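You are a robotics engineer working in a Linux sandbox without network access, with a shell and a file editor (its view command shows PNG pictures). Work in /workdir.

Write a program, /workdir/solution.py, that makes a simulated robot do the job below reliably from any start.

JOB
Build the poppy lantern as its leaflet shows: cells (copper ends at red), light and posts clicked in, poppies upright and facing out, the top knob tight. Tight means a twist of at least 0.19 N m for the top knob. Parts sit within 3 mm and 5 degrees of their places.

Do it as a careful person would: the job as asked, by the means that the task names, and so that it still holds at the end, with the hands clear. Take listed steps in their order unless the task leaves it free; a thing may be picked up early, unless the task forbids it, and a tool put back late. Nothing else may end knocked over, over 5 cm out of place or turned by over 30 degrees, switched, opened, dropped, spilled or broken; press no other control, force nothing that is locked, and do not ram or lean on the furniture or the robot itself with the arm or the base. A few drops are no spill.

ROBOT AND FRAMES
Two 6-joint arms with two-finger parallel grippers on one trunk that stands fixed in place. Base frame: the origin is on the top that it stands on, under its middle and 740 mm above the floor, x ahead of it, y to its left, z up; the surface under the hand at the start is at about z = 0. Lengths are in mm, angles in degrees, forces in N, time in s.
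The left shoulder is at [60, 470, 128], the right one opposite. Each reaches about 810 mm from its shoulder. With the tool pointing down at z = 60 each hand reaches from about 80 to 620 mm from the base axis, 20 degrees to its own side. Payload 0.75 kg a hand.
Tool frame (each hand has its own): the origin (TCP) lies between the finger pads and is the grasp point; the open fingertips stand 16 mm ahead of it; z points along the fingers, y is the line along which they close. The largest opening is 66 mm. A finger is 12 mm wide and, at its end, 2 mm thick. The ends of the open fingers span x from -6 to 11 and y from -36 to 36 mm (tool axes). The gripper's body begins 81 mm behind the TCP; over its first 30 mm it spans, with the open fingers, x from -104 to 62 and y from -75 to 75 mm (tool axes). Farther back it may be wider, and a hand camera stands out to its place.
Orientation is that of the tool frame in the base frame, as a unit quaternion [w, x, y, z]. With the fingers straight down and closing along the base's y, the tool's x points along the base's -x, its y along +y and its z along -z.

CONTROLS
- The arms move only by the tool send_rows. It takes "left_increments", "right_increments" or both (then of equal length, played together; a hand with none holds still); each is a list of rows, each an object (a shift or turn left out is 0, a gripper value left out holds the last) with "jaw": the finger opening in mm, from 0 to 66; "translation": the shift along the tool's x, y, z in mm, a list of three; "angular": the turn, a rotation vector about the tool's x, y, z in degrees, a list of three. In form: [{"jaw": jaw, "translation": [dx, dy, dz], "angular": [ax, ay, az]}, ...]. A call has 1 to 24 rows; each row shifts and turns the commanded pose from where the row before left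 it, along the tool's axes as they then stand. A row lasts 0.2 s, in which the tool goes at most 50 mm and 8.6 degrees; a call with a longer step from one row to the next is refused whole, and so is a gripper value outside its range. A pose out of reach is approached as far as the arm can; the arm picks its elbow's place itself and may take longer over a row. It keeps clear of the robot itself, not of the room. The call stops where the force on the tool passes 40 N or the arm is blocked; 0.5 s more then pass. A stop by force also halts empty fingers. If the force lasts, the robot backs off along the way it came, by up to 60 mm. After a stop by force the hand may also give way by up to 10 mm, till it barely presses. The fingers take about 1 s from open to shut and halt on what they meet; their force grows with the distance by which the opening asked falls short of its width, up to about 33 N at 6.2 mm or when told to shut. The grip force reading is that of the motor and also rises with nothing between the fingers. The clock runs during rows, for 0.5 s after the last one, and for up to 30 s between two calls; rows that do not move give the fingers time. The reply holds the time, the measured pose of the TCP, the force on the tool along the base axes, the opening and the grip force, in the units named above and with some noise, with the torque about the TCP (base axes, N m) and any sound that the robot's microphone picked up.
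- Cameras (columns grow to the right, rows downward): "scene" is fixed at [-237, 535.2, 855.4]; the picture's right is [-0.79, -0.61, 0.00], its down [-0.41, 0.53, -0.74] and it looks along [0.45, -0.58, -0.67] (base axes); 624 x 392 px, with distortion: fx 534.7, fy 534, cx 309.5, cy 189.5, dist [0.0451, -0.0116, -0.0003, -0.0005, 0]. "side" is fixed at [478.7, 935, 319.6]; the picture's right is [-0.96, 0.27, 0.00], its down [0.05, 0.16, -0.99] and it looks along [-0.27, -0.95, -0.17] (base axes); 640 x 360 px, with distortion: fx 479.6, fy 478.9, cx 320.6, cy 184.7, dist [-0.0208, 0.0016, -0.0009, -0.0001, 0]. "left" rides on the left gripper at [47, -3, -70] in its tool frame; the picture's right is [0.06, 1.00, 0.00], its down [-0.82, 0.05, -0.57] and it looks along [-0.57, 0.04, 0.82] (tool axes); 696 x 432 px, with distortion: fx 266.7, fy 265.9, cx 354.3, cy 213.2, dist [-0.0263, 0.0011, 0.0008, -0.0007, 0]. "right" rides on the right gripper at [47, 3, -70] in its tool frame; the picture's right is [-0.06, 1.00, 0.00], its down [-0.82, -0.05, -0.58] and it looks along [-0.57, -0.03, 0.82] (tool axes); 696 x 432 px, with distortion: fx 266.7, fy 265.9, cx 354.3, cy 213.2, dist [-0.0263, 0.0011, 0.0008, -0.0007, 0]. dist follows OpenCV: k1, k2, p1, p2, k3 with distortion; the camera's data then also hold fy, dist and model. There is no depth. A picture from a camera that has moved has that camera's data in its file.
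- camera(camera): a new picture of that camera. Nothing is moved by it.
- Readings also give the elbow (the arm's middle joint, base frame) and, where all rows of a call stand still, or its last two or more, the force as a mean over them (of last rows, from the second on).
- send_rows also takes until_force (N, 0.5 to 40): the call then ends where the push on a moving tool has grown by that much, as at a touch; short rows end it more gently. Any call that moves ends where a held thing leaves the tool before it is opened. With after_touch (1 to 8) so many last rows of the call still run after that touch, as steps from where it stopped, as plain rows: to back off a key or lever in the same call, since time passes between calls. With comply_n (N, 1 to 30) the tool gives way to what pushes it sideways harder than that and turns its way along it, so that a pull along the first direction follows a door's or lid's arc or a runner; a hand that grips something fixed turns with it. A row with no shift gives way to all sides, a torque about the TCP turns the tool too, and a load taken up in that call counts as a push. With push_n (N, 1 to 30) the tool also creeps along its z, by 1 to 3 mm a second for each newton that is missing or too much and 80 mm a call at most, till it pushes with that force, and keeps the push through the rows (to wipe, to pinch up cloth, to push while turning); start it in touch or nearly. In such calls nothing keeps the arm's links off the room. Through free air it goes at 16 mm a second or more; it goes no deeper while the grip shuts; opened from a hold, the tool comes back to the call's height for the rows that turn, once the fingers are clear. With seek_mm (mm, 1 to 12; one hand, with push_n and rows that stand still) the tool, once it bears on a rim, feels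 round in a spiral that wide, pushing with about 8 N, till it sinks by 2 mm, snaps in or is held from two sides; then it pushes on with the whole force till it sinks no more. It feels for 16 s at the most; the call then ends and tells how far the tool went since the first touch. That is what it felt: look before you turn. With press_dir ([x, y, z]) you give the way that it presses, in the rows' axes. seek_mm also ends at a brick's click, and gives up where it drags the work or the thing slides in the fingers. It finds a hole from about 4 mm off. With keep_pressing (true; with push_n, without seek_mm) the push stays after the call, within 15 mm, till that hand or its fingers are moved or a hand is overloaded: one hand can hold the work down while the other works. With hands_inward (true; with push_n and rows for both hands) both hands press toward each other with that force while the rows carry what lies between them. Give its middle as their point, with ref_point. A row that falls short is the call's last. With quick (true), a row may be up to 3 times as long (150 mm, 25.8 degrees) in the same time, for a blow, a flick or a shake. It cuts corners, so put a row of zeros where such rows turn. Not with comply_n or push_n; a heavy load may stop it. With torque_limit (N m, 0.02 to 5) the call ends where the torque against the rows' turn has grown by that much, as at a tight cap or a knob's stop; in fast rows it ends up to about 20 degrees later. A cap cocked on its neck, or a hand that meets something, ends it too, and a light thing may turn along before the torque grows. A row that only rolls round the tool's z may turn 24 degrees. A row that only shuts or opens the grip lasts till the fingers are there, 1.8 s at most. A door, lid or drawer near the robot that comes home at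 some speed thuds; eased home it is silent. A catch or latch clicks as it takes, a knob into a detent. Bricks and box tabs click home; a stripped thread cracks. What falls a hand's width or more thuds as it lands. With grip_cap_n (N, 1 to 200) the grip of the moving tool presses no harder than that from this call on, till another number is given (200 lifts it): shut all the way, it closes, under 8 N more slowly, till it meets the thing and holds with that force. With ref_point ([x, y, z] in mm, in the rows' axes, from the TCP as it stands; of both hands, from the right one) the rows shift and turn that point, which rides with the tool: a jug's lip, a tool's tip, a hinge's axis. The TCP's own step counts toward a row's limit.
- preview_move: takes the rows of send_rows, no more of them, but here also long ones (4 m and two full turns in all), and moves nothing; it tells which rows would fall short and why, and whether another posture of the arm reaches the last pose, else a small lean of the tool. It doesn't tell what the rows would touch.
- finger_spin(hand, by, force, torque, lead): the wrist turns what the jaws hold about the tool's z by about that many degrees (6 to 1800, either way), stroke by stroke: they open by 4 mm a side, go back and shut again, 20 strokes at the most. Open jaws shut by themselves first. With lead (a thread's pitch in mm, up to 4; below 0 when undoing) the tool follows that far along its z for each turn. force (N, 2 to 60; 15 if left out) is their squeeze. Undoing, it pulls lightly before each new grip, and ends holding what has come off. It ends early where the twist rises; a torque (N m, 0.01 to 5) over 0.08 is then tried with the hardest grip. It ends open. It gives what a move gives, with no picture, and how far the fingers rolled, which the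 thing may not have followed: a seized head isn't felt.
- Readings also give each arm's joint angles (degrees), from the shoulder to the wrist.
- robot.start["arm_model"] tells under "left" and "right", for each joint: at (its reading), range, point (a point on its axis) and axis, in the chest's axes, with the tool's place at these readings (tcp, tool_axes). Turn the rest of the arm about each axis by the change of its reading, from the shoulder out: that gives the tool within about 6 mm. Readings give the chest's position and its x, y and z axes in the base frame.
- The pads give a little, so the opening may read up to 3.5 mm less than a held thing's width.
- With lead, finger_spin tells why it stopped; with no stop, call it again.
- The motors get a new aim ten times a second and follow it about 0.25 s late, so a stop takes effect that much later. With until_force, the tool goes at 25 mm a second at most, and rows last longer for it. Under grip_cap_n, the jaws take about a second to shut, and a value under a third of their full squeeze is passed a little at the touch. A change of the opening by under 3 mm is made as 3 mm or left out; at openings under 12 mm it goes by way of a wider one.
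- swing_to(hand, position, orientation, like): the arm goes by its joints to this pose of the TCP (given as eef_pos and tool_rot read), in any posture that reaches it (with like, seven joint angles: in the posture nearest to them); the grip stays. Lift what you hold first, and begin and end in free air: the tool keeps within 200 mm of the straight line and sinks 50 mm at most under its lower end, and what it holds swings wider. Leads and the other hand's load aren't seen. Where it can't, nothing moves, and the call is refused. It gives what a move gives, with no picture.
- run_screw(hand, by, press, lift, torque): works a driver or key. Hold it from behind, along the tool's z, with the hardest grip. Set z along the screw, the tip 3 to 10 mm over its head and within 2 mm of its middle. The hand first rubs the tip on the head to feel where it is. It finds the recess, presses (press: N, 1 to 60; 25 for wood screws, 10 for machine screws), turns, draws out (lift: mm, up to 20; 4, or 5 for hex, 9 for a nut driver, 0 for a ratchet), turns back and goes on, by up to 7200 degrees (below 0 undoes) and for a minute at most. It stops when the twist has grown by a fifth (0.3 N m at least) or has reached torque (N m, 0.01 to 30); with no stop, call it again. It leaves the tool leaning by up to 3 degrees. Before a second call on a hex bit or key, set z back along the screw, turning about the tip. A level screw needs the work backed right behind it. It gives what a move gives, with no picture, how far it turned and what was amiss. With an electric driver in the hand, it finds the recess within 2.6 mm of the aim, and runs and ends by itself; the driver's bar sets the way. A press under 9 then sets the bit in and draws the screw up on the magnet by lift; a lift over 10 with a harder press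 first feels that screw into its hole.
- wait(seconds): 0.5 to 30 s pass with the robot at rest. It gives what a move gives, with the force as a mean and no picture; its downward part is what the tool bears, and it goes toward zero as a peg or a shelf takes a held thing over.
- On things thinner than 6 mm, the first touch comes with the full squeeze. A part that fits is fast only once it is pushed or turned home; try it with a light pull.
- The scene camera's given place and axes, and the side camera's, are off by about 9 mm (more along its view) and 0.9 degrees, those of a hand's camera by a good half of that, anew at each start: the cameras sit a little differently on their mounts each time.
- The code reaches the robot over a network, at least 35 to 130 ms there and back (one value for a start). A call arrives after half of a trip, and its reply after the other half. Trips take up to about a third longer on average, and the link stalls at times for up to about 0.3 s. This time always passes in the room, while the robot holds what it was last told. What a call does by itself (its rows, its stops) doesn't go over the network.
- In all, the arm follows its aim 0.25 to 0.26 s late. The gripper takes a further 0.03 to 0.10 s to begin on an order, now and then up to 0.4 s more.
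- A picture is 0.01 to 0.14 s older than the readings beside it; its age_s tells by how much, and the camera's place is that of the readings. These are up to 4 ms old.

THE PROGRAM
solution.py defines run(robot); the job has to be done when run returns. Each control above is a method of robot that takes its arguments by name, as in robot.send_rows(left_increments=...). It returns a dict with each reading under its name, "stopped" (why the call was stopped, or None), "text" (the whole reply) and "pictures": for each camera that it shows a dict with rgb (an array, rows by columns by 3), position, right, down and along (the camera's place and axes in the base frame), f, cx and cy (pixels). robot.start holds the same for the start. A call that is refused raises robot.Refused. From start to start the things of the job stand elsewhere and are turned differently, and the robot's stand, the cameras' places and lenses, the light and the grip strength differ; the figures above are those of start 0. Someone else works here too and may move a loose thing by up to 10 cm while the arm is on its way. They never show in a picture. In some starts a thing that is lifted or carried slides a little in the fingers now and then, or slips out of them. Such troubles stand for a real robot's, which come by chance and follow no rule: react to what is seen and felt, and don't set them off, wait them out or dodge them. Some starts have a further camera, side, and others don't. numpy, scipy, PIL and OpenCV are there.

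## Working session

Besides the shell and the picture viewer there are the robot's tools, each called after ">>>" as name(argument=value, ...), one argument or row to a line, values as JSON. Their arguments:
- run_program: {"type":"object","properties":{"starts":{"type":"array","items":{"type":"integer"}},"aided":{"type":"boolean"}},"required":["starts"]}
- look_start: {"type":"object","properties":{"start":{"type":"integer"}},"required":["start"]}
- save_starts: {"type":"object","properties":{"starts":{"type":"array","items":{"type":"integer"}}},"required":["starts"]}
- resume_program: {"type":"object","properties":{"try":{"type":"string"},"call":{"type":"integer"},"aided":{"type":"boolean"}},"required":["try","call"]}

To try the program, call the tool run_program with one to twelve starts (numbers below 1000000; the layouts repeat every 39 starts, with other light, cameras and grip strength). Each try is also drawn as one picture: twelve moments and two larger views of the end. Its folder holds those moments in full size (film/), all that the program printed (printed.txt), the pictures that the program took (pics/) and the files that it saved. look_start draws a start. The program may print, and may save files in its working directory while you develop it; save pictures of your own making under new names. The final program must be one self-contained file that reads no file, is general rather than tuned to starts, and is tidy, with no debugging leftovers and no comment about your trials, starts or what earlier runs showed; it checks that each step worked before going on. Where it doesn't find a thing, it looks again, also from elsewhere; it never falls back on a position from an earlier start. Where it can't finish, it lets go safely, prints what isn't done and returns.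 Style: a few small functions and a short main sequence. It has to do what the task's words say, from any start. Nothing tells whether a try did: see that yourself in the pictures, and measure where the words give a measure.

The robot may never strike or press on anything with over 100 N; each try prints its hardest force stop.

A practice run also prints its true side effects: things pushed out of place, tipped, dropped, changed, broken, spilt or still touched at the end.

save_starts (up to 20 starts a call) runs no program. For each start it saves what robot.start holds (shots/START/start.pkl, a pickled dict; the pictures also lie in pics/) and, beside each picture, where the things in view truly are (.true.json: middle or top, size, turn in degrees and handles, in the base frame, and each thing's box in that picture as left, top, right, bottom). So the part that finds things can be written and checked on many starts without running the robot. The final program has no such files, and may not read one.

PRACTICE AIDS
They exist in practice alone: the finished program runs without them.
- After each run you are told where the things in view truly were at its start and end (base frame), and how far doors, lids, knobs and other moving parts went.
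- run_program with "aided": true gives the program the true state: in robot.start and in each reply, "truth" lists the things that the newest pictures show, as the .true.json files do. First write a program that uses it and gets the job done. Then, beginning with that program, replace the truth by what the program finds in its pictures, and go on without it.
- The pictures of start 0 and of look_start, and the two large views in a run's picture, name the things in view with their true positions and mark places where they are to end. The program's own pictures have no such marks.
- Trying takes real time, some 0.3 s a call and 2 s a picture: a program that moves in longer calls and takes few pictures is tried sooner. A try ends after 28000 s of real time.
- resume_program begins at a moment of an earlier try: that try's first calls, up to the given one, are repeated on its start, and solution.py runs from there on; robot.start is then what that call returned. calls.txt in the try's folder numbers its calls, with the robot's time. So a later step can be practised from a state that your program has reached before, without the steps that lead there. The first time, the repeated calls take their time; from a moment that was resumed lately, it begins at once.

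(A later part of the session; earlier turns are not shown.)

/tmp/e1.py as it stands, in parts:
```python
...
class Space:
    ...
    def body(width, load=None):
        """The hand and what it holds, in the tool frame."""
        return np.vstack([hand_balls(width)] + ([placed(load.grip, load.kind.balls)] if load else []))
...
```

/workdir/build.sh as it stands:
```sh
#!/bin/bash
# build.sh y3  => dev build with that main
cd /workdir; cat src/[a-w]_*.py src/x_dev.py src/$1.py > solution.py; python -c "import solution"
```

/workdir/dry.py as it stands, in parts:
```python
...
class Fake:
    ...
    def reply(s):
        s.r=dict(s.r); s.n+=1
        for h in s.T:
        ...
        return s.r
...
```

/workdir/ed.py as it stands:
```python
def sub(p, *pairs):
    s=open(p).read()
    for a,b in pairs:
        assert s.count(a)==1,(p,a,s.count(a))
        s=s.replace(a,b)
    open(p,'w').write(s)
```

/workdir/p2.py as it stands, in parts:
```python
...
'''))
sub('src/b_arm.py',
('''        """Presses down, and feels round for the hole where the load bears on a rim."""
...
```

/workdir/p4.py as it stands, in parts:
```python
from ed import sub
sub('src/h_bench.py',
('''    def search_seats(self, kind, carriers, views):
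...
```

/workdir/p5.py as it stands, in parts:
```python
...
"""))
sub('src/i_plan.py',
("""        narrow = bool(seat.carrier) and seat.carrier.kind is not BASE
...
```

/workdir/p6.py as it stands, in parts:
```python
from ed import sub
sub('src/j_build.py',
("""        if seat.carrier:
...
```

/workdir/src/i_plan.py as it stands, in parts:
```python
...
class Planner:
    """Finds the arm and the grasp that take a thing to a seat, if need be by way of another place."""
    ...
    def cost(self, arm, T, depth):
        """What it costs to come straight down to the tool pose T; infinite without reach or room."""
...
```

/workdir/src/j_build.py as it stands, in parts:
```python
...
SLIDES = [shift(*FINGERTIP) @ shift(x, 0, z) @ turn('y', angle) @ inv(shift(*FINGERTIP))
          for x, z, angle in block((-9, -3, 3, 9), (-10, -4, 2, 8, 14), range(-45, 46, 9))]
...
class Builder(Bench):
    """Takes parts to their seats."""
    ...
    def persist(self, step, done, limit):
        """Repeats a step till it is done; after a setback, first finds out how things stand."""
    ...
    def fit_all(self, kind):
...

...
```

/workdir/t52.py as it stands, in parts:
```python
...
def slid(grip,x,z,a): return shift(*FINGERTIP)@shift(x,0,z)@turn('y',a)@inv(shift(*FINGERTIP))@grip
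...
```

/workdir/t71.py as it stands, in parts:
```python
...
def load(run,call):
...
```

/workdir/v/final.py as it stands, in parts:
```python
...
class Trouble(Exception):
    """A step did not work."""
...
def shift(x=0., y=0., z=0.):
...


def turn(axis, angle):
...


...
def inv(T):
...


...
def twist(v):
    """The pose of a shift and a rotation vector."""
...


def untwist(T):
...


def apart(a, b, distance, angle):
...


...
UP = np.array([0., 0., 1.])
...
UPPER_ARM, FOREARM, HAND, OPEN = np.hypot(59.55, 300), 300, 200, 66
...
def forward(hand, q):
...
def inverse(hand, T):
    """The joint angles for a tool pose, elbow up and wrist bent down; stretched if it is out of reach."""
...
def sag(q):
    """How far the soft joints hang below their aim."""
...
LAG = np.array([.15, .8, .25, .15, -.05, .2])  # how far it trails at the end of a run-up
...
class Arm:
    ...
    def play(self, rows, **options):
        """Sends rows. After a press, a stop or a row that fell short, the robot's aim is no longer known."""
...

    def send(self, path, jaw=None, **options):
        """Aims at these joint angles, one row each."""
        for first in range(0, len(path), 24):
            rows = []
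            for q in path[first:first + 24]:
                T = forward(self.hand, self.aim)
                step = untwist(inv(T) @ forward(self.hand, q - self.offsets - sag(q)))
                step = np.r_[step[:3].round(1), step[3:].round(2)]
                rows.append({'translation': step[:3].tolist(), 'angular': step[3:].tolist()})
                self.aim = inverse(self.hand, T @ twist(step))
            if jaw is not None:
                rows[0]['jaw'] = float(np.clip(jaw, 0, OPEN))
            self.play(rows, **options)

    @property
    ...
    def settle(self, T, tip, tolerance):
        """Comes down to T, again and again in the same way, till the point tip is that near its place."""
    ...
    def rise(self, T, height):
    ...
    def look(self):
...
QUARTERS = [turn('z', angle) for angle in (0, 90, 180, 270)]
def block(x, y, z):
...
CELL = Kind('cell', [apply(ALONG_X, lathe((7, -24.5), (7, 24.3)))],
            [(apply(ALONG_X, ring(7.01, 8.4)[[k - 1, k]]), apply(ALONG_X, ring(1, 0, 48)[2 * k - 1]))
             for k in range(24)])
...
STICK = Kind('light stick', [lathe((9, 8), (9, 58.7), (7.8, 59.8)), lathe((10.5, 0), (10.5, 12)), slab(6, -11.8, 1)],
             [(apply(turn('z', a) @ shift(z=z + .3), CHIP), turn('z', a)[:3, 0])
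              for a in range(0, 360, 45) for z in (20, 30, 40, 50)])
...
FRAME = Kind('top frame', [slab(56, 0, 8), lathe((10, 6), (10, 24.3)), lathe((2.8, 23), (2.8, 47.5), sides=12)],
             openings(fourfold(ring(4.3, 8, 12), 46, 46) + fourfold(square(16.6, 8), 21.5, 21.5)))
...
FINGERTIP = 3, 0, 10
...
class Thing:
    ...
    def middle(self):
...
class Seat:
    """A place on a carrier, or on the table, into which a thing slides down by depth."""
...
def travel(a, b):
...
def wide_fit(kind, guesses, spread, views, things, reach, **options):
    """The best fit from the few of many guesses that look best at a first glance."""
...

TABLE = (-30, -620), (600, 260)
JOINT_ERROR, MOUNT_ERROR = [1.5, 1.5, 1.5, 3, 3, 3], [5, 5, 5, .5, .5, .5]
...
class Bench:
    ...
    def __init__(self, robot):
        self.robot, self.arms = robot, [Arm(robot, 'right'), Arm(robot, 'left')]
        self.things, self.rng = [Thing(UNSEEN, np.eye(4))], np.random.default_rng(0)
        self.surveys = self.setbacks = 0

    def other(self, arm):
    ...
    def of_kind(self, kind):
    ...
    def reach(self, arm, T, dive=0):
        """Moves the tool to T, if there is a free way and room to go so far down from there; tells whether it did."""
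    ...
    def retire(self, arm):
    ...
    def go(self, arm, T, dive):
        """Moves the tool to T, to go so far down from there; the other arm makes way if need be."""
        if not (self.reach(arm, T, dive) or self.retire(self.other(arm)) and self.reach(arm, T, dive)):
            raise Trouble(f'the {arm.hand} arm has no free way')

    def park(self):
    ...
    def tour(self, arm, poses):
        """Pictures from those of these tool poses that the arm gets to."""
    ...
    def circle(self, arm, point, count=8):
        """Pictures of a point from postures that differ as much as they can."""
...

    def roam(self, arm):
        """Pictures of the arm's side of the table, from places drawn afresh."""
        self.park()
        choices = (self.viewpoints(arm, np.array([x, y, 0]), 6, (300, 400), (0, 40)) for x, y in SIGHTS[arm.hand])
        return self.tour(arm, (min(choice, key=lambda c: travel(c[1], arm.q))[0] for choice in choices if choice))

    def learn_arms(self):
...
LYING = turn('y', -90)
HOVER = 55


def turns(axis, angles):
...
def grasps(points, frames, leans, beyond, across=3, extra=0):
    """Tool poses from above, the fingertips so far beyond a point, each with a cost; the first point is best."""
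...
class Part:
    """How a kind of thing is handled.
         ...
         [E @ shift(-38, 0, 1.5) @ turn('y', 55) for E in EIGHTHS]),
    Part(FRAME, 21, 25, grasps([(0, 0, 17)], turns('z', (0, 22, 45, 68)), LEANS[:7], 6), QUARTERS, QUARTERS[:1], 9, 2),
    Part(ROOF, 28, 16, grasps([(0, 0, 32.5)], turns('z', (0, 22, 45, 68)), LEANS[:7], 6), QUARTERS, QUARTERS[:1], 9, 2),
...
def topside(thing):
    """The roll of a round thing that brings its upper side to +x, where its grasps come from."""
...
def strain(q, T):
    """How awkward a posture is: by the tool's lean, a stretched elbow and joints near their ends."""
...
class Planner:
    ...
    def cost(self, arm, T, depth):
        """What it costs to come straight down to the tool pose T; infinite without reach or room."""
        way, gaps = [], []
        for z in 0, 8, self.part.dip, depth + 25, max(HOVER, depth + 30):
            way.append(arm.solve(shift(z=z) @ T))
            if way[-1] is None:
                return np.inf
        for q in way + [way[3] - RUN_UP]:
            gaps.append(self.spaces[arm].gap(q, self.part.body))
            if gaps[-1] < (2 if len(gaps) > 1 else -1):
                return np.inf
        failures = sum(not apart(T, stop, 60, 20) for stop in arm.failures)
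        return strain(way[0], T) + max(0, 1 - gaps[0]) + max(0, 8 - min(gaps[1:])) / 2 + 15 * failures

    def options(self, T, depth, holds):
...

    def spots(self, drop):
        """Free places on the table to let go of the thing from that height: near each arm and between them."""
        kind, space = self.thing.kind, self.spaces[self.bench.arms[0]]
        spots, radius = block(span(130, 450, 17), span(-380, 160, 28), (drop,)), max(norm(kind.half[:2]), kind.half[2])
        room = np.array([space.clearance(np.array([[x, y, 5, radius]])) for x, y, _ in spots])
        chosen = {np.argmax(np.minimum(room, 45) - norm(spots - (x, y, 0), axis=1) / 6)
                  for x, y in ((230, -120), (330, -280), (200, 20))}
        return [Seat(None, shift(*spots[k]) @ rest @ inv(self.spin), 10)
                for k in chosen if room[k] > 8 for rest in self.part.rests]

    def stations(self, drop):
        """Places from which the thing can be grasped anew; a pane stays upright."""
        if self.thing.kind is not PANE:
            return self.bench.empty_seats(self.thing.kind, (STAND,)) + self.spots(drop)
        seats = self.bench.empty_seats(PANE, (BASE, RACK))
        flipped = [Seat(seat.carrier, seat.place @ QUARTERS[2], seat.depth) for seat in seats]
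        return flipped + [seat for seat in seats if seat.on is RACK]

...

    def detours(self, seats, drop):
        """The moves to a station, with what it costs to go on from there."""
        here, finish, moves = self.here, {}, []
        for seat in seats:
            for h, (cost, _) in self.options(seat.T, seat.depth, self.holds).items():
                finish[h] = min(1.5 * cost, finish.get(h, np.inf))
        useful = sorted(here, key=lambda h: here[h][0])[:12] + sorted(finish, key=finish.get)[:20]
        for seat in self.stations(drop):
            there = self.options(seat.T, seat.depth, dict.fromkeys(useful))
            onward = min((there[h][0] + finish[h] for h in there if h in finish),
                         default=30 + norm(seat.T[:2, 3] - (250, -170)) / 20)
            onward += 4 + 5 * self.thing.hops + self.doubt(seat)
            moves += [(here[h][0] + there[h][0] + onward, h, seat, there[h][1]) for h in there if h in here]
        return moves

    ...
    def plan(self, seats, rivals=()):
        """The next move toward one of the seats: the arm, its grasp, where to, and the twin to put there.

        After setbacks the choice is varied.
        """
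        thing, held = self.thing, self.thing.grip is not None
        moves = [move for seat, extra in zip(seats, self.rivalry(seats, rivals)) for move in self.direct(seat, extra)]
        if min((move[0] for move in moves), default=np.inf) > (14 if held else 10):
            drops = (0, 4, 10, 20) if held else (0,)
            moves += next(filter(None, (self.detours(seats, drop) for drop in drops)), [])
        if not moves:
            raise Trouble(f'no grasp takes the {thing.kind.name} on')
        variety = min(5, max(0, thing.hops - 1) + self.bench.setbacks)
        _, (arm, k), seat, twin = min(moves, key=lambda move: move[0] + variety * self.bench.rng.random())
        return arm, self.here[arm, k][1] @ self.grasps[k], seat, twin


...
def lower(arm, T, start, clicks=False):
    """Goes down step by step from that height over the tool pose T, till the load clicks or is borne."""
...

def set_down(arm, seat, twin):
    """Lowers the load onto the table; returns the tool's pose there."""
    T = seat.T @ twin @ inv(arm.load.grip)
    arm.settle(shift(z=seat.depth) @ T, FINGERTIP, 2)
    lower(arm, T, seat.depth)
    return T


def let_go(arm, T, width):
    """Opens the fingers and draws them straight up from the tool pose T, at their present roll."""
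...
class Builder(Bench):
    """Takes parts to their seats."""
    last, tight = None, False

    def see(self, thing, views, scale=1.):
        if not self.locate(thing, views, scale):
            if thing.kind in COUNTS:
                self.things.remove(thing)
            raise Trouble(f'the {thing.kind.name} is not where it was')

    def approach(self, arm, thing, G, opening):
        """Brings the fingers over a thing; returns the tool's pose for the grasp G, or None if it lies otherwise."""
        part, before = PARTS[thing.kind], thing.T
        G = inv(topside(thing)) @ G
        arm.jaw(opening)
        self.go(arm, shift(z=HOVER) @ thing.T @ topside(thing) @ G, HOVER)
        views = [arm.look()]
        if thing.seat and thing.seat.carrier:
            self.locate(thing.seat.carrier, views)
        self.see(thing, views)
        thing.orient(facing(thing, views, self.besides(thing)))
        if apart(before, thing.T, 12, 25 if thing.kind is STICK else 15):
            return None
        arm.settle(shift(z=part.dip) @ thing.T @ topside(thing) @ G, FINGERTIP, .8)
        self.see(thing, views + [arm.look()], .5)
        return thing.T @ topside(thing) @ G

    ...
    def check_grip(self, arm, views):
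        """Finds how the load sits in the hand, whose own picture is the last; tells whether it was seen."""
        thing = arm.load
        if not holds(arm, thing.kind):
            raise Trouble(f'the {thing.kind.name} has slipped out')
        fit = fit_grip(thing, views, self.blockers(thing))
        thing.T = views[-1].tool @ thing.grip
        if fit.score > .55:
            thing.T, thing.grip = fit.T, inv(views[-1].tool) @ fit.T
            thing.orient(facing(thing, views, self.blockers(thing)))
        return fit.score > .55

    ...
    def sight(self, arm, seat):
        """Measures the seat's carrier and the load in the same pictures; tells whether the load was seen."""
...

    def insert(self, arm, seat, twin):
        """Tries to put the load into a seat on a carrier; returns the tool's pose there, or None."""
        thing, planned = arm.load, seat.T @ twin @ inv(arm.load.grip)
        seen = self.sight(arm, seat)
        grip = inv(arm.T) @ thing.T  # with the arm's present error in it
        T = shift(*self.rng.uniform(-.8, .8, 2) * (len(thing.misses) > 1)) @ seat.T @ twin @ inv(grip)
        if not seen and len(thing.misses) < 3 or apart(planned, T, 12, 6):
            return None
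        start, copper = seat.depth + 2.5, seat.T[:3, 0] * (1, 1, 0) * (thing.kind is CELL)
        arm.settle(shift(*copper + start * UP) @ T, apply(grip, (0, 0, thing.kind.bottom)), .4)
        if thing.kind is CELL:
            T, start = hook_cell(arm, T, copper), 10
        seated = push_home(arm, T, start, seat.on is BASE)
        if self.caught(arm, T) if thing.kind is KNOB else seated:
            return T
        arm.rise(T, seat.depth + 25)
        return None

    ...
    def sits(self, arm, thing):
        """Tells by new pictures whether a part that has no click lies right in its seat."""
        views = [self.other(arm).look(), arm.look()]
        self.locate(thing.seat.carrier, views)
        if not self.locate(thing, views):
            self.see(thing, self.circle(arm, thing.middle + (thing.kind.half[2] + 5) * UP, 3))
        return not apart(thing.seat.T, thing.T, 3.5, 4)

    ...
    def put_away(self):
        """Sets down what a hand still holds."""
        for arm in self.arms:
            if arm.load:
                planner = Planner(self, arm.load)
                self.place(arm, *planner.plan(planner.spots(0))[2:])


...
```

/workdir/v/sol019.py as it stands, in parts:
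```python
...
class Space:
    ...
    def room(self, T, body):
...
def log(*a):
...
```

```bash
cd /workdir && python - <<'F'
from ed import sub
sub('src/b_arm.py',
('''    def send(self, path, jaw=None, **options):
        """Aims at these joint angles, one row each."""
        for first in range(0, len(path), 24):
            rows = []
            for q in path[first:first + 24]:
                T = forward(self.hand, self.aim)
                step = untwist(inv(T) @ forward(self.hand, q - self.offsets - sag(q)))
                step = np.r_[step[:3].round(1), step[3:].round(2)]
                rows.append({'translation': step[:3].tolist(), 'angular': step[3:].tolist()})
                self.aim = inverse(self.hand, T @ twist(step))
            if jaw is not None:
                rows[0]['jaw'] = float(np.clip(jaw, 0, OPEN))
            self.play(rows, **options)
''','''    def rows(self, path):
        """The rows that aim at these joint angles, one each, and the aim that they leave."""
        rows, aim = [], self.aim
        for q in path:
            T = forward(self.hand, aim)
            step = untwist(inv(T) @ forward(self.hand, q - self.offsets - sag(q)))
            step = np.r_[step[:3].round(1), step[3:].round(2)]
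            rows.append({'translation': step[:3].tolist(), 'angular': step[3:].tolist()})
            aim = inverse(self.hand, T @ twist(step))
        return rows, aim

    def send(self, path, jaw=None, **options):
        for first in range(0, len(path), 24):
            rows, self.aim = self.rows(path[first:first + 24])
            if jaw is not None:
                rows[0]['jaw'] = float(np.clip(jaw, 0, OPEN))
            self.play(rows, **options)

    def failures_near(self, T):
        return sum(not apart(T, stop, 60, 20) for stop in self.failures)

    def balks_at(self, T):
        """Whether a preview shows a new place at which the robot stops short, as it does near its own body."""
        rows, _ = self.rows([inverse(self.hand, T) + LAG])
        log('  preview', self.robot.robot.preview_move(**{self.hand + '_increments': rows})['text'][:150])  #dev
        balks = 'short by' in self.robot.preview_move(**{self.hand + '_increments': rows})['text']
        if balks and not self.failures_near(T):
            self.failures.append(T)
            return True
        return False
'''))
sub('src/i_plan.py',
('''        failures = sum(not apart(T, stop, 60, 20) for stop in arm.failures)
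        return strain(way[0], T) + max(0, 1 - gaps[0]) + max(0, 8 - min(gaps[1:])) / 2 + 15 * failures
''','''        return strain(way[0], T) + max(0, 1 - gaps[0]) + max(0, 8 - min(gaps[1:])) / 2 + 15 * arm.failures_near(T)
'''),
("grasps([(0, 0, 17)], turns","grasps([(0, 0, 19)], turns"),
("Part(FRAME, 21, 25,","Part(FRAME, 21, 23,"),
('''    def spots(self, drop):
        """Free places on the table to let go of the thing from that height: near each arm and between them."""
''','''    def spots(self, drop=0, tilt=0):
        """Free places on the table, near each arm and between them, to let go of the thing with that drop and tilt."""
'''),
('''        return [Seat(None, shift(*spots[k]) @ rest @ inv(self.spin), 10)
                for k in chosen if room[k] > 8 for rest in self.part.rests]

    def stations(self, drop):
''','''        tilted = shift(*kind.middle) @ turn('y', tilt) @ shift(*-kind.middle) @ inv(self.spin)
        return [Seat(None, shift(*spots[k] + radius * abs(tilted[0, 2]) * UP) @ rest @ tilted, 10)
                for k in chosen if room[k] > 8 for rest in self.part.rests]

    def stations(self, release):
'''),
("+ self.spots(drop)","+ self.spots(*release)"),
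("def detours(self, seats, drop):","def detours(self, seats, release):"),
("for seat in self.stations(drop):","for seat in self.stations(release):"),
('''            drops = (0, 4, 10, 20) if held else (0,)
            moves += next(filter(None, (self.detours(seats, drop) for drop in drops)), [])
''','''            releases = RELEASES if held and not moves else RELEASES[:1]
            moves += next(filter(None, (self.detours(seats, release) for release in releases)), [])
'''),
("HOVER = 55\n","HOVER = 55\nRELEASES = (0, 0), (4, 0), (10, 0), (4, 25), (4, -25), (20, 0), (4, 50), (4, -50)  # drop and tilt, the gentlest first\n"))
sub('src/h_bench.py',
('''        """Moves the tool to T, to go so far down from there; the other arm makes way if need be."""
        if not (self.reach(arm, T, dive) or self.retire(self.other(arm)) and self.reach(arm, T, dive)):
            raise Trouble(f'the {arm.hand} arm has no free way')
''','''        """Moves the tool to T, the other arm making way if need be; tells whether it may go so far down from there."""
        if not (self.reach(arm, T, dive) or self.retire(self.other(arm)) and self.reach(arm, T, dive)):
            raise Trouble(f'the {arm.hand} arm has no free way')
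        return not arm.balks_at(shift(z=-dive) @ T)
'''),
('''    def roam(self, arm):
        """Pictures of the arm's side of the table, from places drawn afresh."""
''','''    def inspect(self, arm, thing, count):
        return self.circle(arm, thing.middle + (thing.kind.half[2] + 5) * UP, count)

    def roam(self, arm):
        """Pictures of the arm's side of the table, and of the part last handled, from places drawn afresh."""
'''),
('''        return self.tour(arm, (min(choice, key=lambda c: travel(c[1], arm.q))[0] for choice in choices if choice))
''','''        views = self.tour(arm, (min(choice, key=lambda c: travel(c[1], arm.q))[0] for choice in choices if choice))
        return views + (self.inspect(arm, self.last, 2) if self.last and not self.last.home else [])
'''),
("        self.surveys = self.setbacks = 0\n","        self.surveys, self.setbacks, self.last = 0, 0, None\n"))
sub('src/g_calibrate.py',("TABLE = (-30, -620)","TABLE = (-60, -620)"))
sub('src/j_build.py',
('''def set_down(arm, seat, twin):
    """Lowers the load onto the table; returns the tool's pose there."""
    T = seat.T @ twin @ inv(arm.load.grip)
    arm.settle(shift(z=seat.depth) @ T, FINGERTIP, 2)
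    lower(arm, T, seat.depth)
    return T


''',''),
("    last, tight = None, False\n","    tight = False\n"),
('''returns the tool's pose for the grasp G, or None if it lies otherwise."""''','''returns the tool's pose for the grasp G, or None to plan anew."""'''),
('''        self.go(arm, shift(z=HOVER) @ thing.T @ topside(thing) @ G, HOVER)
''','''        if not self.go(arm, shift(z=HOVER) @ thing.T @ topside(thing) @ G, HOVER):
            return None
'''),
('''    def insert(self, arm, seat, twin):
        """Tries to put the load into a seat on a carrier; returns the tool's pose there, or None."""
        thing, planned = arm.load, seat.T @ twin @ inv(arm.load.grip)
        seen = self.sight(arm, seat)
''','''    def set_down(self, arm, seat, twin, planned):
        """Lowers the load onto the table; returns the tool's pose there, or None if the load has slid."""
        self.check_grip(arm, [arm.look()])
        T = seat.T @ twin @ inv(arm.load.grip)
        if apart(planned, T, 12, 6):
            log('REPLAN')  #dev
            return None
        arm.settle(shift(z=seat.depth) @ T, FINGERTIP, 2)
        lower(arm, T, seat.depth)
        return T

    def insert(self, arm, seat, twin, planned):
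        """Tries to put the load into a seat on a carrier; returns the tool's pose there, or None."""
        thing, seen = arm.load, self.sight(arm, seat)
'''),
('''        thing = arm.load
        thing.misses.append(seat.T[:3, 3])
        self.go(arm, shift(z=seat.depth + 25) @ seat.T @ twin @ inv(thing.grip), seat.depth + 30)
        T = (self.insert if seat.carrier else set_down)(arm, seat, twin)
''','''        thing, planned = arm.load, seat.T @ twin @ inv(arm.load.grip)
        if not self.go(arm, shift(z=seat.depth + 25) @ planned, seat.depth + 30):
            return False
        thing.misses.append(seat.T[:3, 3])
        T = (self.insert if seat.carrier else self.set_down)(arm, seat, twin, planned)
'''),
("self.circle(arm, thing.middle + (thing.kind.half[2] + 5) * UP, 3)","self.inspect(arm, thing, 3)"),
("planner.spots(0)","planner.spots()"))
F
python final.py; grep -n "def fit_grip" -A 16 src/j_build.py; grep -n "^SLIDES" -A 2 src/j_build.py
```

```text
1815 lines; long: []
never read: ['_', '__init__', 'run']
dev words: []
39:def fit_grip(thing, views, blockers):
40-    """The fit of a held thing, which may have slid far in the fingers; the hand's own picture is the last."""
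41-    kind, tool, ways = thing.kind, views[-1].tool, leeway(thing)
42-    guesses = [tool @ thing.grip @ turn('z', spin) for spin in ((-16, -8, 0, 8, 16) if PARTS[kind].spin else (0,))]
43-    fit = best_fit(kind, guesses, ways, views, blockers, shaken=1 + 3 // len(guesses), slack=.15)
44-    log('  grip', fit.score, fit.seen, untwist(inv(tool @ thing.grip) @ fit.T))  #dev
45-    if fit.score < .6 or len(views) > 1:
46-        slid = [tool @ slide @ thing.grip for slide in SLIDES]
47-        wide = wide_fit(kind, slid, 1.3 * ways, views, blockers, 10, slack=.15)
48-        if wide.merit > 1.1 * fit.merit: log('  slid?', wide.score, wide.seen, untwist(inv(tool @ thing.grip) @ wide.T))  #dev
49-        fit = wide if wide.merit > 1.1 * fit.merit else fit
50-    return Fit(kind, fit.T, np.full(6, .6), views, blockers, (2.5, 2.5), .15)
51-
52-
53-def hook_cell(arm, T, copper):
54-    """Dips the cell's blue end in and draws it to its contact, so that the copper end clears its own.
55-
6:SLIDES = [shift(*FINGERTIP) @ shift(x, 0, z) @ turn('y', angle) @ inv(shift(*FINGERTIP))
7-          for x, z, angle in block((-9, -3, 3, 9), (-10, -4, 2, 8, 14), range(-45, 46, 9))]
8-
```

```bash
cd /workdir && python - <<'F'
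from ed import sub
sub('src/i_plan.py',("RELEASES if held and not moves else RELEASES[:1]","RELEASES if held else RELEASES[:1]"))
sub('src/j_build.py',
('''SLIDES = [shift(*FINGERTIP) @ shift(x, 0, z) @ turn('y', angle) @ inv(shift(*FINGERTIP))
          for x, z, angle in block((-9, -3, 3, 9), (-10, -4, 2, 8, 14), range(-45, 46, 9))]
''','''SLIDES = [[shift(*FINGERTIP) @ shift(x, 0, z) @ turn('y', angle) @ inv(shift(*FINGERTIP))
           for x, z, angle in block((-9, -3, 3, 9), (-10, -4, 2, 8, 14), angles)]
          for angles in (range(-45, 46, 9), [*range(-90, -53, 9), *range(54, 91, 9)])]
'''),
('''    if fit.score < .6 or len(views) > 1:
        slid = [tool @ slide @ thing.grip for slide in SLIDES]
        wide = wide_fit(kind, slid, 1.3 * ways, views, blockers, 10, slack=.15)
        if wide.merit > 1.1 * fit.merit: log('  slid?', wide.score, wide.seen, untwist(inv(tool @ thing.grip) @ wide.T))  #dev
        fit = wide if wide.merit > 1.1 * fit.merit else fit
''','''    for enough, slides in zip((1 if len(views) > 1 else .6, .53), SLIDES):
        if fit.score < enough:
            slid = [tool @ slide @ thing.grip for slide in slides]
            wide = wide_fit(kind, slid, 1.3 * ways, views, blockers, 10, slack=.15)
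            if wide.merit > 1.1 * fit.merit: log('  slid?', enough, wide.score, wide.seen, untwist(inv(tool @ thing.grip) @ wide.T))  #dev
            fit = wide if wide.merit > 1.1 * fit.merit else fit
'''))
F
cat > src/y9.py <<'F'
# test: take the first cell with a steep lean, but believe in a plain grasp (as after a big pivot in the fingers)
_pick = Builder.pick
TRICK = [1]
def pick(self, arm, thing, G):
    if not (TRICK and thing.kind is CELL): return _pick(self, arm, thing, G)
    P = Planner(self, thing); best = []
    for off in (10, -10):
      for Q in QUARTERS[::2]:
        for lean in (66, -66, 58, -58, 50, -50):
            (H, _), = grasps([(off, 0, 0)], [Q], (lean,), 3); (N, _), = grasps([(0, 0, 0)], [Q], (0,), 4.5)
            for a in self.arms:
                if P.cost(a, thing.T @ H, 0) < 99: best.append((-abs(lean), len(best), a, H, N, lean, off))
    if not best: return _pick(self, arm, thing, G)
    _, _, a, H, N, lean, off = min(best); log('TRICK', lean, off, a.hand)
    _pick(self, a, thing, H)
    if a.load:
        TRICK.pop(); a.rise(a.T, 70); thing.grip = inv(N); thing.T = a.T @ thing.grip
Builder.pick = pick
def main(robot):
    B = Builder(robot)
    B.persist(B.survey, B.surveyed, 8)
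    B.fit_all(CELL)
    if B.of_kind(STICK)[0].middle[0] < 30: B.fit_all(STICK)
    B.park()
F
./build.sh y9
```

```text
(no output)
```

>>> run_program(
  starts=[203,204,207,200],
  aided=true,
)

```text
start 203: the program ran to its end; ended at 1582 s after 681 calls; force stops 0; side effects: none; picture: runs/049_start203/film.png
truly, at the start (base frame, mm): lantern base middle [124.0, -138.0, 21.0], turned -61.0 degrees; poppy pane middle [148.0, 29.0, 52.0], turned -80.0 degrees; poppy pane middle [184.0, 35.0, 52.0], turned -80.0 degrees; poppy pane middle [224.0, 42.0, 52.0], turned -80.0 degrees; poppy pane middle [259.0, 48.0, 52.0], turned -80.0 degrees; top frame middle [401.0, -332.0, 24.0], turned 93.0 degrees; lantern roof middle [381.0, -154.0, 19.0], turned 11.0 degrees; lantern cell middle [114.0, -293.0, 7.0], turned 77.0 degrees; lantern cell middle [240.0, -285.0, 17.0], turned -87.0 degrees; light stick middle [-8.0, -322.0, 10.0], turned -164.0 degrees; grooved post middle [287.0, -259.0, 65.0], turned -87.0 degrees; grooved post middle [289.0, -298.0, 65.0], turned -87.0 degrees; grooved post middle [291.0, -337.0, 65.0], turned -87.0 degrees; grooved post middle [294.0, -376.0, 65.0], turned -87.0 degrees; top knob middle [343.0, -23.0, 15.0], turned 160.0 degrees; control box leaflet middle [577.0, 500.0, 133.0], turned -90.0 degrees
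truly, at the end (base frame, mm): lantern base middle [124.0, -137.0, 21.0], turned -61.0 degrees; poppy pane middle [148.0, 29.0, 52.0], turned -80.0 degrees; poppy pane middle [184.0, 35.0, 52.0], turned -80.0 degrees; poppy pane middle [224.0, 42.0, 52.0], turned -80.0 degrees; poppy pane middle [259.0, 48.0, 52.0], turned -80.0 degrees; top frame middle [401.0, -332.0, 24.0], turned 93.0 degrees; lantern roof middle [381.0, -154.0, 19.0], turned 11.0 degrees; lantern cell middle [147.0, -125.0, 37.0], turned -62.0 degrees; lantern cell middle [101.0, -150.0, 37.0], turned -61.0 degrees; light stick middle [123.0, -137.0, 52.0], turned -152.0 degrees; grooved post middle [278.0, -258.0, 65.0], turned -84.0 degrees; grooved post middle [282.0, -297.0, 65.0], turned -84.0 degrees; grooved post middle [286.0, -336.0, 65.0], turned -84.0 degrees; grooved post middle [290.0, -374.0, 65.0], turned -84.0 degrees; top knob middle [343.0, -23.0, 15.0], turned 160.0 degrees; motor driver middle [276.0, 365.0, 22.0], turned -90.0 degrees

start 204: the program ran to its end; ended at 386 s after 190 calls; force stops 0; side effects: none; picture: runs/049_start204/film.png
truly, at the start (base frame, mm): lantern base middle [234.0, -90.0, 21.0], turned -118.0 degrees; poppy pane middle [307.0, 78.0, 52.0], turned -62.0 degrees; poppy pane middle [339.0, 95.0, 52.0], turned -62.0 degrees; poppy pane middle [375.0, 114.0, 52.0], turned -62.0 degrees; poppy pane middle [407.0, 131.0, 52.0], turned -62.0 degrees; top frame middle [477.0, -361.0, 24.0], turned 162.0 degrees; lantern roof middle [445.0, -115.0, 19.0], turned -90.0 degrees; lantern cell middle [115.0, -216.0, 7.0], turned -20.0 degrees; lantern cell middle [292.0, -241.0, 17.0], turned -82.0 degrees; light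 stick middle [165.0, -293.0, 10.0], turned -157.0 degrees; grooved post middle [336.0, -211.0, 65.0], turned -82.0 degrees; grooved post middle [342.0, -250.0, 65.0], turned -82.0 degrees; grooved post middle [347.0, -289.0, 65.0], turned -82.0 degrees; grooved post middle [352.0, -327.0, 65.0], turned -82.0 degrees; top knob middle [482.0, -18.0, 15.0], turned -176.0 degrees; panel rack middle [357.0, 104.0, 10.0], turned -62.0 degrees
truly, at the end (base frame, mm): lantern base middle [234.0, -89.0, 21.0], turned -118.0 degrees; poppy pane middle [307.0, 78.0, 52.0], turned -62.0 degrees; poppy pane middle [339.0, 95.0, 52.0], turned -62.0 degrees; poppy pane middle [375.0, 114.0, 52.0], turned -62.0 degrees; poppy pane middle [407.0, 131.0, 52.0], turned -62.0 degrees; top frame middle [477.0, -361.0, 24.0], turned 162.0 degrees; lantern roof middle [445.0, -115.0, 19.0], turned -90.0 degrees; lantern cell middle [257.0, -101.0, 37.0], turned -118.0 degrees; lantern cell middle [211.0, -77.0, 37.0], turned -118.0 degrees; light stick middle [165.0, -293.0, 10.0], turned -157.0 degrees; grooved post middle [335.0, -211.0, 65.0], turned -82.0 degrees; grooved post middle [340.0, -250.0, 65.0], turned -82.0 degrees; grooved post middle [346.0, -289.0, 65.0], turned -82.0 degrees; grooved post middle [351.0, -327.0, 65.0], turned -82.0 degrees; top knob middle [482.0, -18.0, 15.0], turned -176.0 degrees; motor driver middle [326.0, 415.0, 22.0], turned -90.0 degrees

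start 207: the program ran to its end; ended at 404 s after 189 calls; force stops 0; side effects: none; picture: runs/049_start207/film.png
truly, at the start (base frame, mm): lantern base middle [251.0, -75.0, 21.0], turned -96.0 degrees; poppy pane middle [213.0, 114.0, 52.0], turned -89.0 degrees; poppy pane middle [249.0, 115.0, 52.0], turned -89.0 degrees; poppy pane middle [290.0, 115.0, 52.0], turned -89.0 degrees; poppy pane middle [326.0, 116.0, 52.0], turned -89.0 degrees; top frame middle [442.0, -266.0, 24.0], turned -88.0 degrees; lantern roof middle [436.0, -110.0, 19.0], turned -94.0 degrees; lantern cell middle [120.0, -248.0, 7.0], turned -141.0 degrees; lantern cell middle [275.0, -171.0, 7.0], turned 3.0 degrees; light stick middle [364.0, -393.0, 10.0], turned 1.0 degrees; grooved post middle [330.0, -216.0, 65.0], turned -90.0 degrees; grooved post middle [330.0, -255.0, 65.0], turned -90.0 degrees; grooved post middle [330.0, -294.0, 65.0], turned -90.0 degrees; grooved post middle [330.0, -333.0, 65.0], turned -90.0 degrees; top knob middle [378.0, 51.0, 15.0], turned -153.0 degrees; panel rack middle [270.0, 115.0, 10.0], turned -89.0 degrees
truly, at the end (base frame, mm): lantern base middle [251.0, -75.0, 21.0], turned -96.0 degrees; poppy pane middle [213.0, 114.0, 52.0], turned -89.0 degrees; poppy pane middle [249.0, 115.0, 52.0], turned -89.0 degrees; poppy pane middle [290.0, 115.0, 52.0], turned -89.0 degrees; poppy pane middle [326.0, 116.0, 52.0], turned -89.0 degrees; top frame middle [442.0, -266.0, 24.0], turned -88.0 degrees; lantern roof middle [436.0, -110.0, 19.0], turned -94.0 degrees; lantern cell middle [226.0, -72.0, 37.0], turned -95.0 degrees; lantern cell middle [278.0, -77.0, 37.0], turned -96.0 degrees; light stick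 middle [364.0, -393.0, 10.0], turned 1.0 degrees; grooved post middle [330.0, -216.0, 65.0], turned -90.0 degrees; grooved post middle [330.0, -255.0, 65.0], turned -90.0 degrees; grooved post middle [330.0, -294.0, 65.0], turned -90.0 degrees; grooved post middle [330.0, -333.0, 65.0], turned -90.0 degrees; top knob middle [378.0, 51.0, 15.0], turned -153.0 degrees; motor driver middle [326.0, 295.0, 22.0], turned -90.0 degrees

start 200: the program ran to its end; ended at 600 s after 264 calls; force stops 0; side effects: none; picture: runs/049_start200/film.png
truly, at the start (base frame, mm): lantern base middle [157.0, -31.0, 21.0], turned -113.0 degrees; poppy pane middle [166.0, 133.0, 52.0], turned -76.0 degrees; poppy pane middle [201.0, 142.0, 52.0], turned -76.0 degrees; poppy pane middle [241.0, 152.0, 52.0], turned -76.0 degrees; poppy pane middle [276.0, 161.0, 52.0], turned -76.0 degrees; top frame middle [438.0, -201.0, 24.0], turned -97.0 degrees; lantern roof middle [389.0, -21.0, 19.0], turned -105.0 degrees; lantern cell middle [182.0, -215.0, 7.0], turned -117.0 degrees; lantern cell middle [212.0, -151.0, 10.0], turned 151.0 degrees; light stick middle [405.0, -366.0, 10.0], turned -71.0 degrees; grooved post middle [340.0, -161.0, 65.0], turned -93.0 degrees; grooved post middle [338.0, -200.0, 65.0], turned -93.0 degrees; grooved post middle [336.0, -239.0, 65.0], turned -93.0 degrees; grooved post middle [334.0, -277.0, 65.0], turned -93.0 degrees; top knob middle [374.0, 126.0, 15.0], turned 167.0 degrees; panel rack middle [221.0, 147.0, 10.0], turned -76.0 degrees
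truly, at the end (base frame, mm): lantern base middle [157.0, -31.0, 21.0], turned -113.0 degrees; poppy pane middle [166.0, 133.0, 52.0], turned -76.0 degrees; poppy pane middle [201.0, 142.0, 52.0], turned -76.0 degrees; poppy pane middle [241.0, 152.0, 52.0], turned -76.0 degrees; poppy pane middle [276.0, 161.0, 52.0], turned -76.0 degrees; top frame middle [438.0, -201.0, 24.0], turned -97.0 degrees; lantern roof middle [389.0, -21.0, 19.0], turned -105.0 degrees; lantern cell middle [181.0, -41.0, 37.0], turned -114.0 degrees; lantern cell middle [133.0, -20.0, 38.0], turned -113.0 degrees; light stick middle [405.0, -366.0, 10.0], turned -71.0 degrees; grooved post middle [340.0, -161.0, 65.0], turned -93.0 degrees; grooved post middle [338.0, -200.0, 65.0], turned -93.0 degrees; grooved post middle [336.0, -239.0, 65.0], turned -93.0 degrees; grooved post middle [334.0, -277.0, 65.0], turned -93.0 degrees; top knob middle [374.0, 126.0, 15.0], turned 167.0 degrees; motor driver middle [326.0, 385.0, 22.0], turned -90.0 degrees
```

```bash
cd /workdir; for s in 203 200 204 207; do echo == $s; grep -E "TRICK|PICK|PLACE|Setback|REPLAN|BLOCKED|slid|short|^ grip|Traceback|Error|thud" runs/049_start$s/printed.txt | cut -c1-150 | head -$([ $s = 203 ] && echo 70 || echo 26); done
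```

```text
== 203
PICK cell right lean 0.4 True call 66
 grip 0.75 68.2 [-0.55 -0.1 -0.09 0.12 0.03 0.47]
PLACE lean 6.74 True call 78
 grip 0.73 110.39 [-0. -0.07 0.24 0.06 0.36 -0.27]
PICK cell right lean 22.12 True call 101
TRICK -58 -10 right
Setback: the fingers missed the cell.
PICK cell right lean 21.91 True call 152
TRICK -58 -10 right
Setback: the fingers missed the cell.
PICK cell right lean 22.11 True call 204
TRICK -58 -10 right
Setback: the fingers missed the cell.
PICK cell right lean 21.72 True call 256
TRICK -58 -10 right
Setback: the fingers missed the cell.
PICK cell right lean 22.01 True call 307
TRICK -58 -10 right
Setback: the fingers missed the cell.
PICK cell right lean 26.1 True call 360
TRICK -58 -10 right
Setback: the fingers missed the cell.
PICK cell right lean 21.99 True call 413
TRICK -58 -10 right
Setback: the fingers missed the cell.
PICK cell right lean 21.99 True call 463
 grip 0.74 69.59 [-0.15 0.09 0.04 -0.11 -1.51 -0.12]
PLACE lean 5.7 True call 474
 grip 0.69 104.98 [0.07 0.09 -0.21 0.18 1.29 0.57]
PICK light stick right lean 16.89 True call 494
 preview right hand would fall short: row 1 (row 1: the arm would meet the robot's body; short by 13.0 mm and 0.0 degrees; no clear posture reaches th
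 CALL 497 preview_move None row 1 (row 1: the arm would meet the robot's body; short by 13.0 mm and 0.0 degrees; no clear posture reaches the last pos
PICK light stick right lean 16.89 True call 497
 preview right hand would fall short: row 1 (row 1: the arm would meet the robot's body; short by 13.0 mm and 0.0 degrees; no clear posture reaches th
 CALL 506 send_rows None row 3 (row 3: the arm would meet the robot's body; short by 3.0 mm and 0.0 degrees)
Setback: the right arm could not follow.
PICK light stick right lean 2.51 False call 543
 preview right hand would fall short: row 1 (row 1: the arm would meet the robot's body; short by 6.0 mm and 0.0 degrees; no clear posture reaches the
 CALL 546 preview_move None row 1 (row 1: the arm would meet the robot's body; short by 6.0 mm and 0.0 degrees; no clear posture reaches the last pose
PICK light stick right lean 18.62 False call 546
 grip 0.63 143.61 [-0.05 0.01 0.51 0.16 0.07 -7.23]
PLACE lean 19.06 False call 558
 grip 0.63 141.59 [0. -0.07 0.01 0.18 0.07 -0.27]
PICK light stick right lean 14.08 True call 572
 grip 0.68 159.03 [-0.47 0.3 -0.75 -0.04 0.82 -11.49]
PLACE lean 14.48 False call 584
 grip 0.68 162.0 [0.05 0.02 -0. 0.08 -0.04 -0.04]
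PICK light stick right lean 13.5 False call 596
 grip 0.63 156.75 [-0.55 1.14 0.09 0.81 0.1 1.61]
PLACE lean 12.82 False call 608
 grip 0.62 161.82 [-0.17 0.34 0.05 0.47 0.41 -0.64]
PICK light stick right lean 29.04 True call 620
 grip 0.73 148.95 [0.31 1.59 -0.05 0.56 -0.05 -0.56]
PLACE lean 89.21 True call 634
 grip 0.74 145.95 [-0.04 -0.3 0. -0.33 0.03 0.19]
== 200
PICK cell right lean 0.97 True call 68
TRICK -50 10 left
Setback: the cell is not where it was.
PICK cell right lean 0.44 True call 106
TRICK -58 10 left
Setback: the cell is not where it was.
PICK cell right lean 0.05 True call 143
TRICK -58 10 left
Setback: the cell is not where it was.
PICK cell right lean 0.62 True call 179
TRICK -50 10 left
 grip 0.72 50.89 [-0.88 0.07 -2.33 -0.24 0.16 0.04]
PLACE lean 7.1 True call 194
 grip 0.27 113.85 [-1.71 -0.19 2.5 0.12 -2.23 0.45]
 slid? 1 0.68 76.41 [-7.77 0.11 3.35 -0.11 49.84 -0.41]
REPLAN
PLACE lean 56.95 True call 200
 grip 0.68 90.65 [-0.1 0.04 0.01 0.05 -0.02 -0.09]
PICK cell right lean 6.73 True call 220
 grip 0.71 69.76 [0.33 0.19 0.61 -0.11 -0.34 0.38]
PLACE lean 6.95 True call 231
 grip 0.65 110.54 [0.18 -0.07 -0.04 0.03 1.32 -0.22]
== 204
PICK cell right lean 0.44 True call 67
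TRICK -58 10 right
 grip 0.75 24.0 [-0.2 0.23 -0.68 0.01 -0.28 -0.24]
PLACE lean 13.12 True call 81
 grip 0.26 124.32 [1.73 0.05 1.14 0.06 0.4 -0.17]
 slid? 1 0.55 85.33 [-1.96 0.19 6.86 -0.08 48.17 -0.2 ]
REPLAN
PLACE lean 13.22 True call 89
 grip 0.25 106.27 [-0.36 -0.02 -0.79 0. 1.67 -0.05]
 slid? 1 0.49 90.83 [-2.3 0.26 7.65 -0.12 47.94 -0.27]
 slid? 0.53 0.7 63.52 [-5.16 0.25 5.02 -0.22 57.84 -0.39]
REPLAN
PLACE lean 57.85 False call 94
 grip 0.78 24.0 [-0.32 -0.06 -0.48 -0.21 0.94 -0.09]
PICK cell right lean 0.0 True call 108
 grip 0.61 69.31 [0.18 -0.09 -1.03 -0.01 0.13 -0.55]
PLACE lean 7.18 True call 121
 grip 0.66 102.57 [0.22 -0. 0.12 0.15 0.29 0.2 ]
PICK cell right lean 21.92 True call 144
 grip 0.66 69.26 [0.97 -0.36 0.63 0.01 0.51 -0.41]
PLACE lean 7.38 True call 156
 grip 0.66 102.36 [0.27 -0.09 0.14 -0.13 0.71 0.48]
== 207
PICK cell right lean 0.18 True call 68
TRICK -58 10 right
 grip 0.72 43.6 [0.03 -0.03 -0.49 -0.2 -0.1 -0.07]
PLACE lean 7.06 True call 82
 grip 0.38 126.56 [-1.68 0.06 0.61 -0.16 0.28 0.09]
 slid? 1 0.44 123.96 [8.94 0.08 -11.35 0.01 -11.56 -0.17]
 slid? 0.53 0.67 81.94 [-5.17 -0.13 5.4 -0.02 57.87 -0.03]
REPLAN
PLACE lean 57.88 False call 90
 grip 0.73 43.64 [-0.27 0.05 0.02 -0.28 -0.02 0.11]
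PICK cell right lean 0.0 True call 102
 grip 0.7 68.67 [-0.04 0.07 -0.91 0.01 1.28 -0.11]
PLACE lean 8.31 True call 117
 grip 0.72 106.15 [0.1 0.01 -0.19 -0.13 0.28 0.25]
PICK cell right lean 2.28 True call 140
 grip 0.68 68.78 [0.64 0.09 -0.32 0.01 0.98 -0.1 ]
PLACE lean 8.23 True call 152
 grip 0.7 107.73 [-0.01 0.01 -0.19 0.01 0.43 -0.05]
```

```bash
cd /workdir && python - <<'F'
from ed import sub
sub('src/b_arm.py',
('''        """Whether a preview shows a new place at which the robot stops short, as it does near its own body."""
''','''        """Whether a preview tells that the robot stops short of T, near its own body; in the end it is tried anyway."""
'''),
('''        log('  preview', self.robot.robot.preview_move(**{self.hand + '_increments': rows})['text'][:150])  #dev
''',''),
('''        balks = 'short by' in self.robot.preview_move(**{self.hand + '_increments': rows})['text']
        if balks and not self.failures_near(T):
            self.failures.append(T)
            return True
        return False
''','''        reply = self.robot.preview_move(**{self.hand + '_increments': rows})
        balks = 'short by' in reply['text'] and self.failures_near(T) < 3
        self.failures += [T] * balks
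        return balks
'''))
import glob,re,collections
c=collections.Counter(int(re.findall(r'start(\d+)',r)[0])%39 for k in ('036','037','041','042','043') for r in glob.glob(f'runs/{k}_*'))
print(sorted(c.items())); print([k for k in range(39) if k not in c])
F
python final.py; ./build.sh y4; cat pr.sh
```

```text
[(0, 1), (1, 1), (2, 1), (3, 1), (5, 2), (6, 2), (7, 2), (8, 2), (9, 2), (10, 2), (11, 1), (12, 2), (15, 1), (16, 1), (17, 1), (20, 1), (22, 1), (24, 1), (25, 1), (26, 1), (27, 2), (28, 1), (29, 1), (30, 1), (31, 1), (32, 1), (33, 1), (34, 1), (35, 1), (36, 1), (37, 1), (38, 1)]
[4, 13, 14, 18, 19, 21, 23]
1816 lines; long: []
never read: ['_', '__init__', 'run']
dev words: []
#!/bin/bash
# pr.sh RUN : one line per pick/place
python - "$@" <<'P'
import sys,re
for r in sys.argv[1:]:
    out='== '+r
    for l in open(f'/workdir/runs/{r}/printed.txt'):
        n=[float(x) for x in re.findall(r'-?\d+\.?\d*',l)]; w=l.split()
        if not w: continue
        if w[0]=='PICK': out+=' |%d %s %s%d'%(n[-1],w[1][:5],w[-7+1][:1] if 0 else ('L' if ' left ' in l else 'R'),n[0])+('' if 'True' in l else '~')
        elif w[0]=='PLACE': out+=' >%d'%n[0]+('' if 'True' in l else '~')
        elif w[0] in('locate','fine','placed') and n[0]>.62 and max(map(abs,n[2:5]))<2.5 and max(map(abs,n[5:8]))<4: pass
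        elif w[0] in('locate','fine','placed','wide','slid?'): out+=' %s%d'%({'locate':w[1][0],'fine':'g','placed':'P','wide':'W','slid?':'S'}[w[0]],100*n[0])+('(%.0f,%.0f)'%(max(map(abs,n[2:5])),max(map(abs,n[5:8]))) if max(map(abs,n[2:5]))>2.5 or max(map(abs,n[5:8]))>4 else '')
        elif w[0]=='along' and n[0]>.5: out+=' A%d'%(100*n[0])
        elif w[0]=='watched': out+=' w%d(%.1f)'%(100*n[0],max(map(abs,n[2:5])))
        elif w[0]=='seek': out+=' seek%.0f'%n[5]
        elif w[0]=='open': out+=' @%.0f'%n[5]
        elif w[0]=='facing': out+=' f%d'%(100*n[0]) if n[0]<.1 else ''
        elif w[0]=='stroke': out+='.'
        elif w[0]=='roll' and n[2]>.3: out+=' M%.2f'%n[2]
        elif w[0]=='CALL' and ('snap' in l or 'click' in l): out+=' *'
        elif w[0]=='CALL' and 'None 46 N' in l: pass
        elif w[0]=='CALL' and ('sank' in l or w[3]=='None' and w[4].startswith('[')): pass
        elif w[0] in('CALL','TRUTH','Setback:','BLOCKED','REPLAN','Giving','The','Traceback','KNOB','Not','Done','CELL') or 'Error' in w[0] or 'Trouble' in w[0]: out+=' <'+l.strip()[:150]+'>'
    out=re.sub(r' f0|<CELL[^>]*>| [gp][67]\d\([0-7],[0-4]\)|<TRUTH moved lantern cell[^>]*>[^>]*>| [a-zW][56]\d(?= )','',out); print(out[:1800])
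P
```

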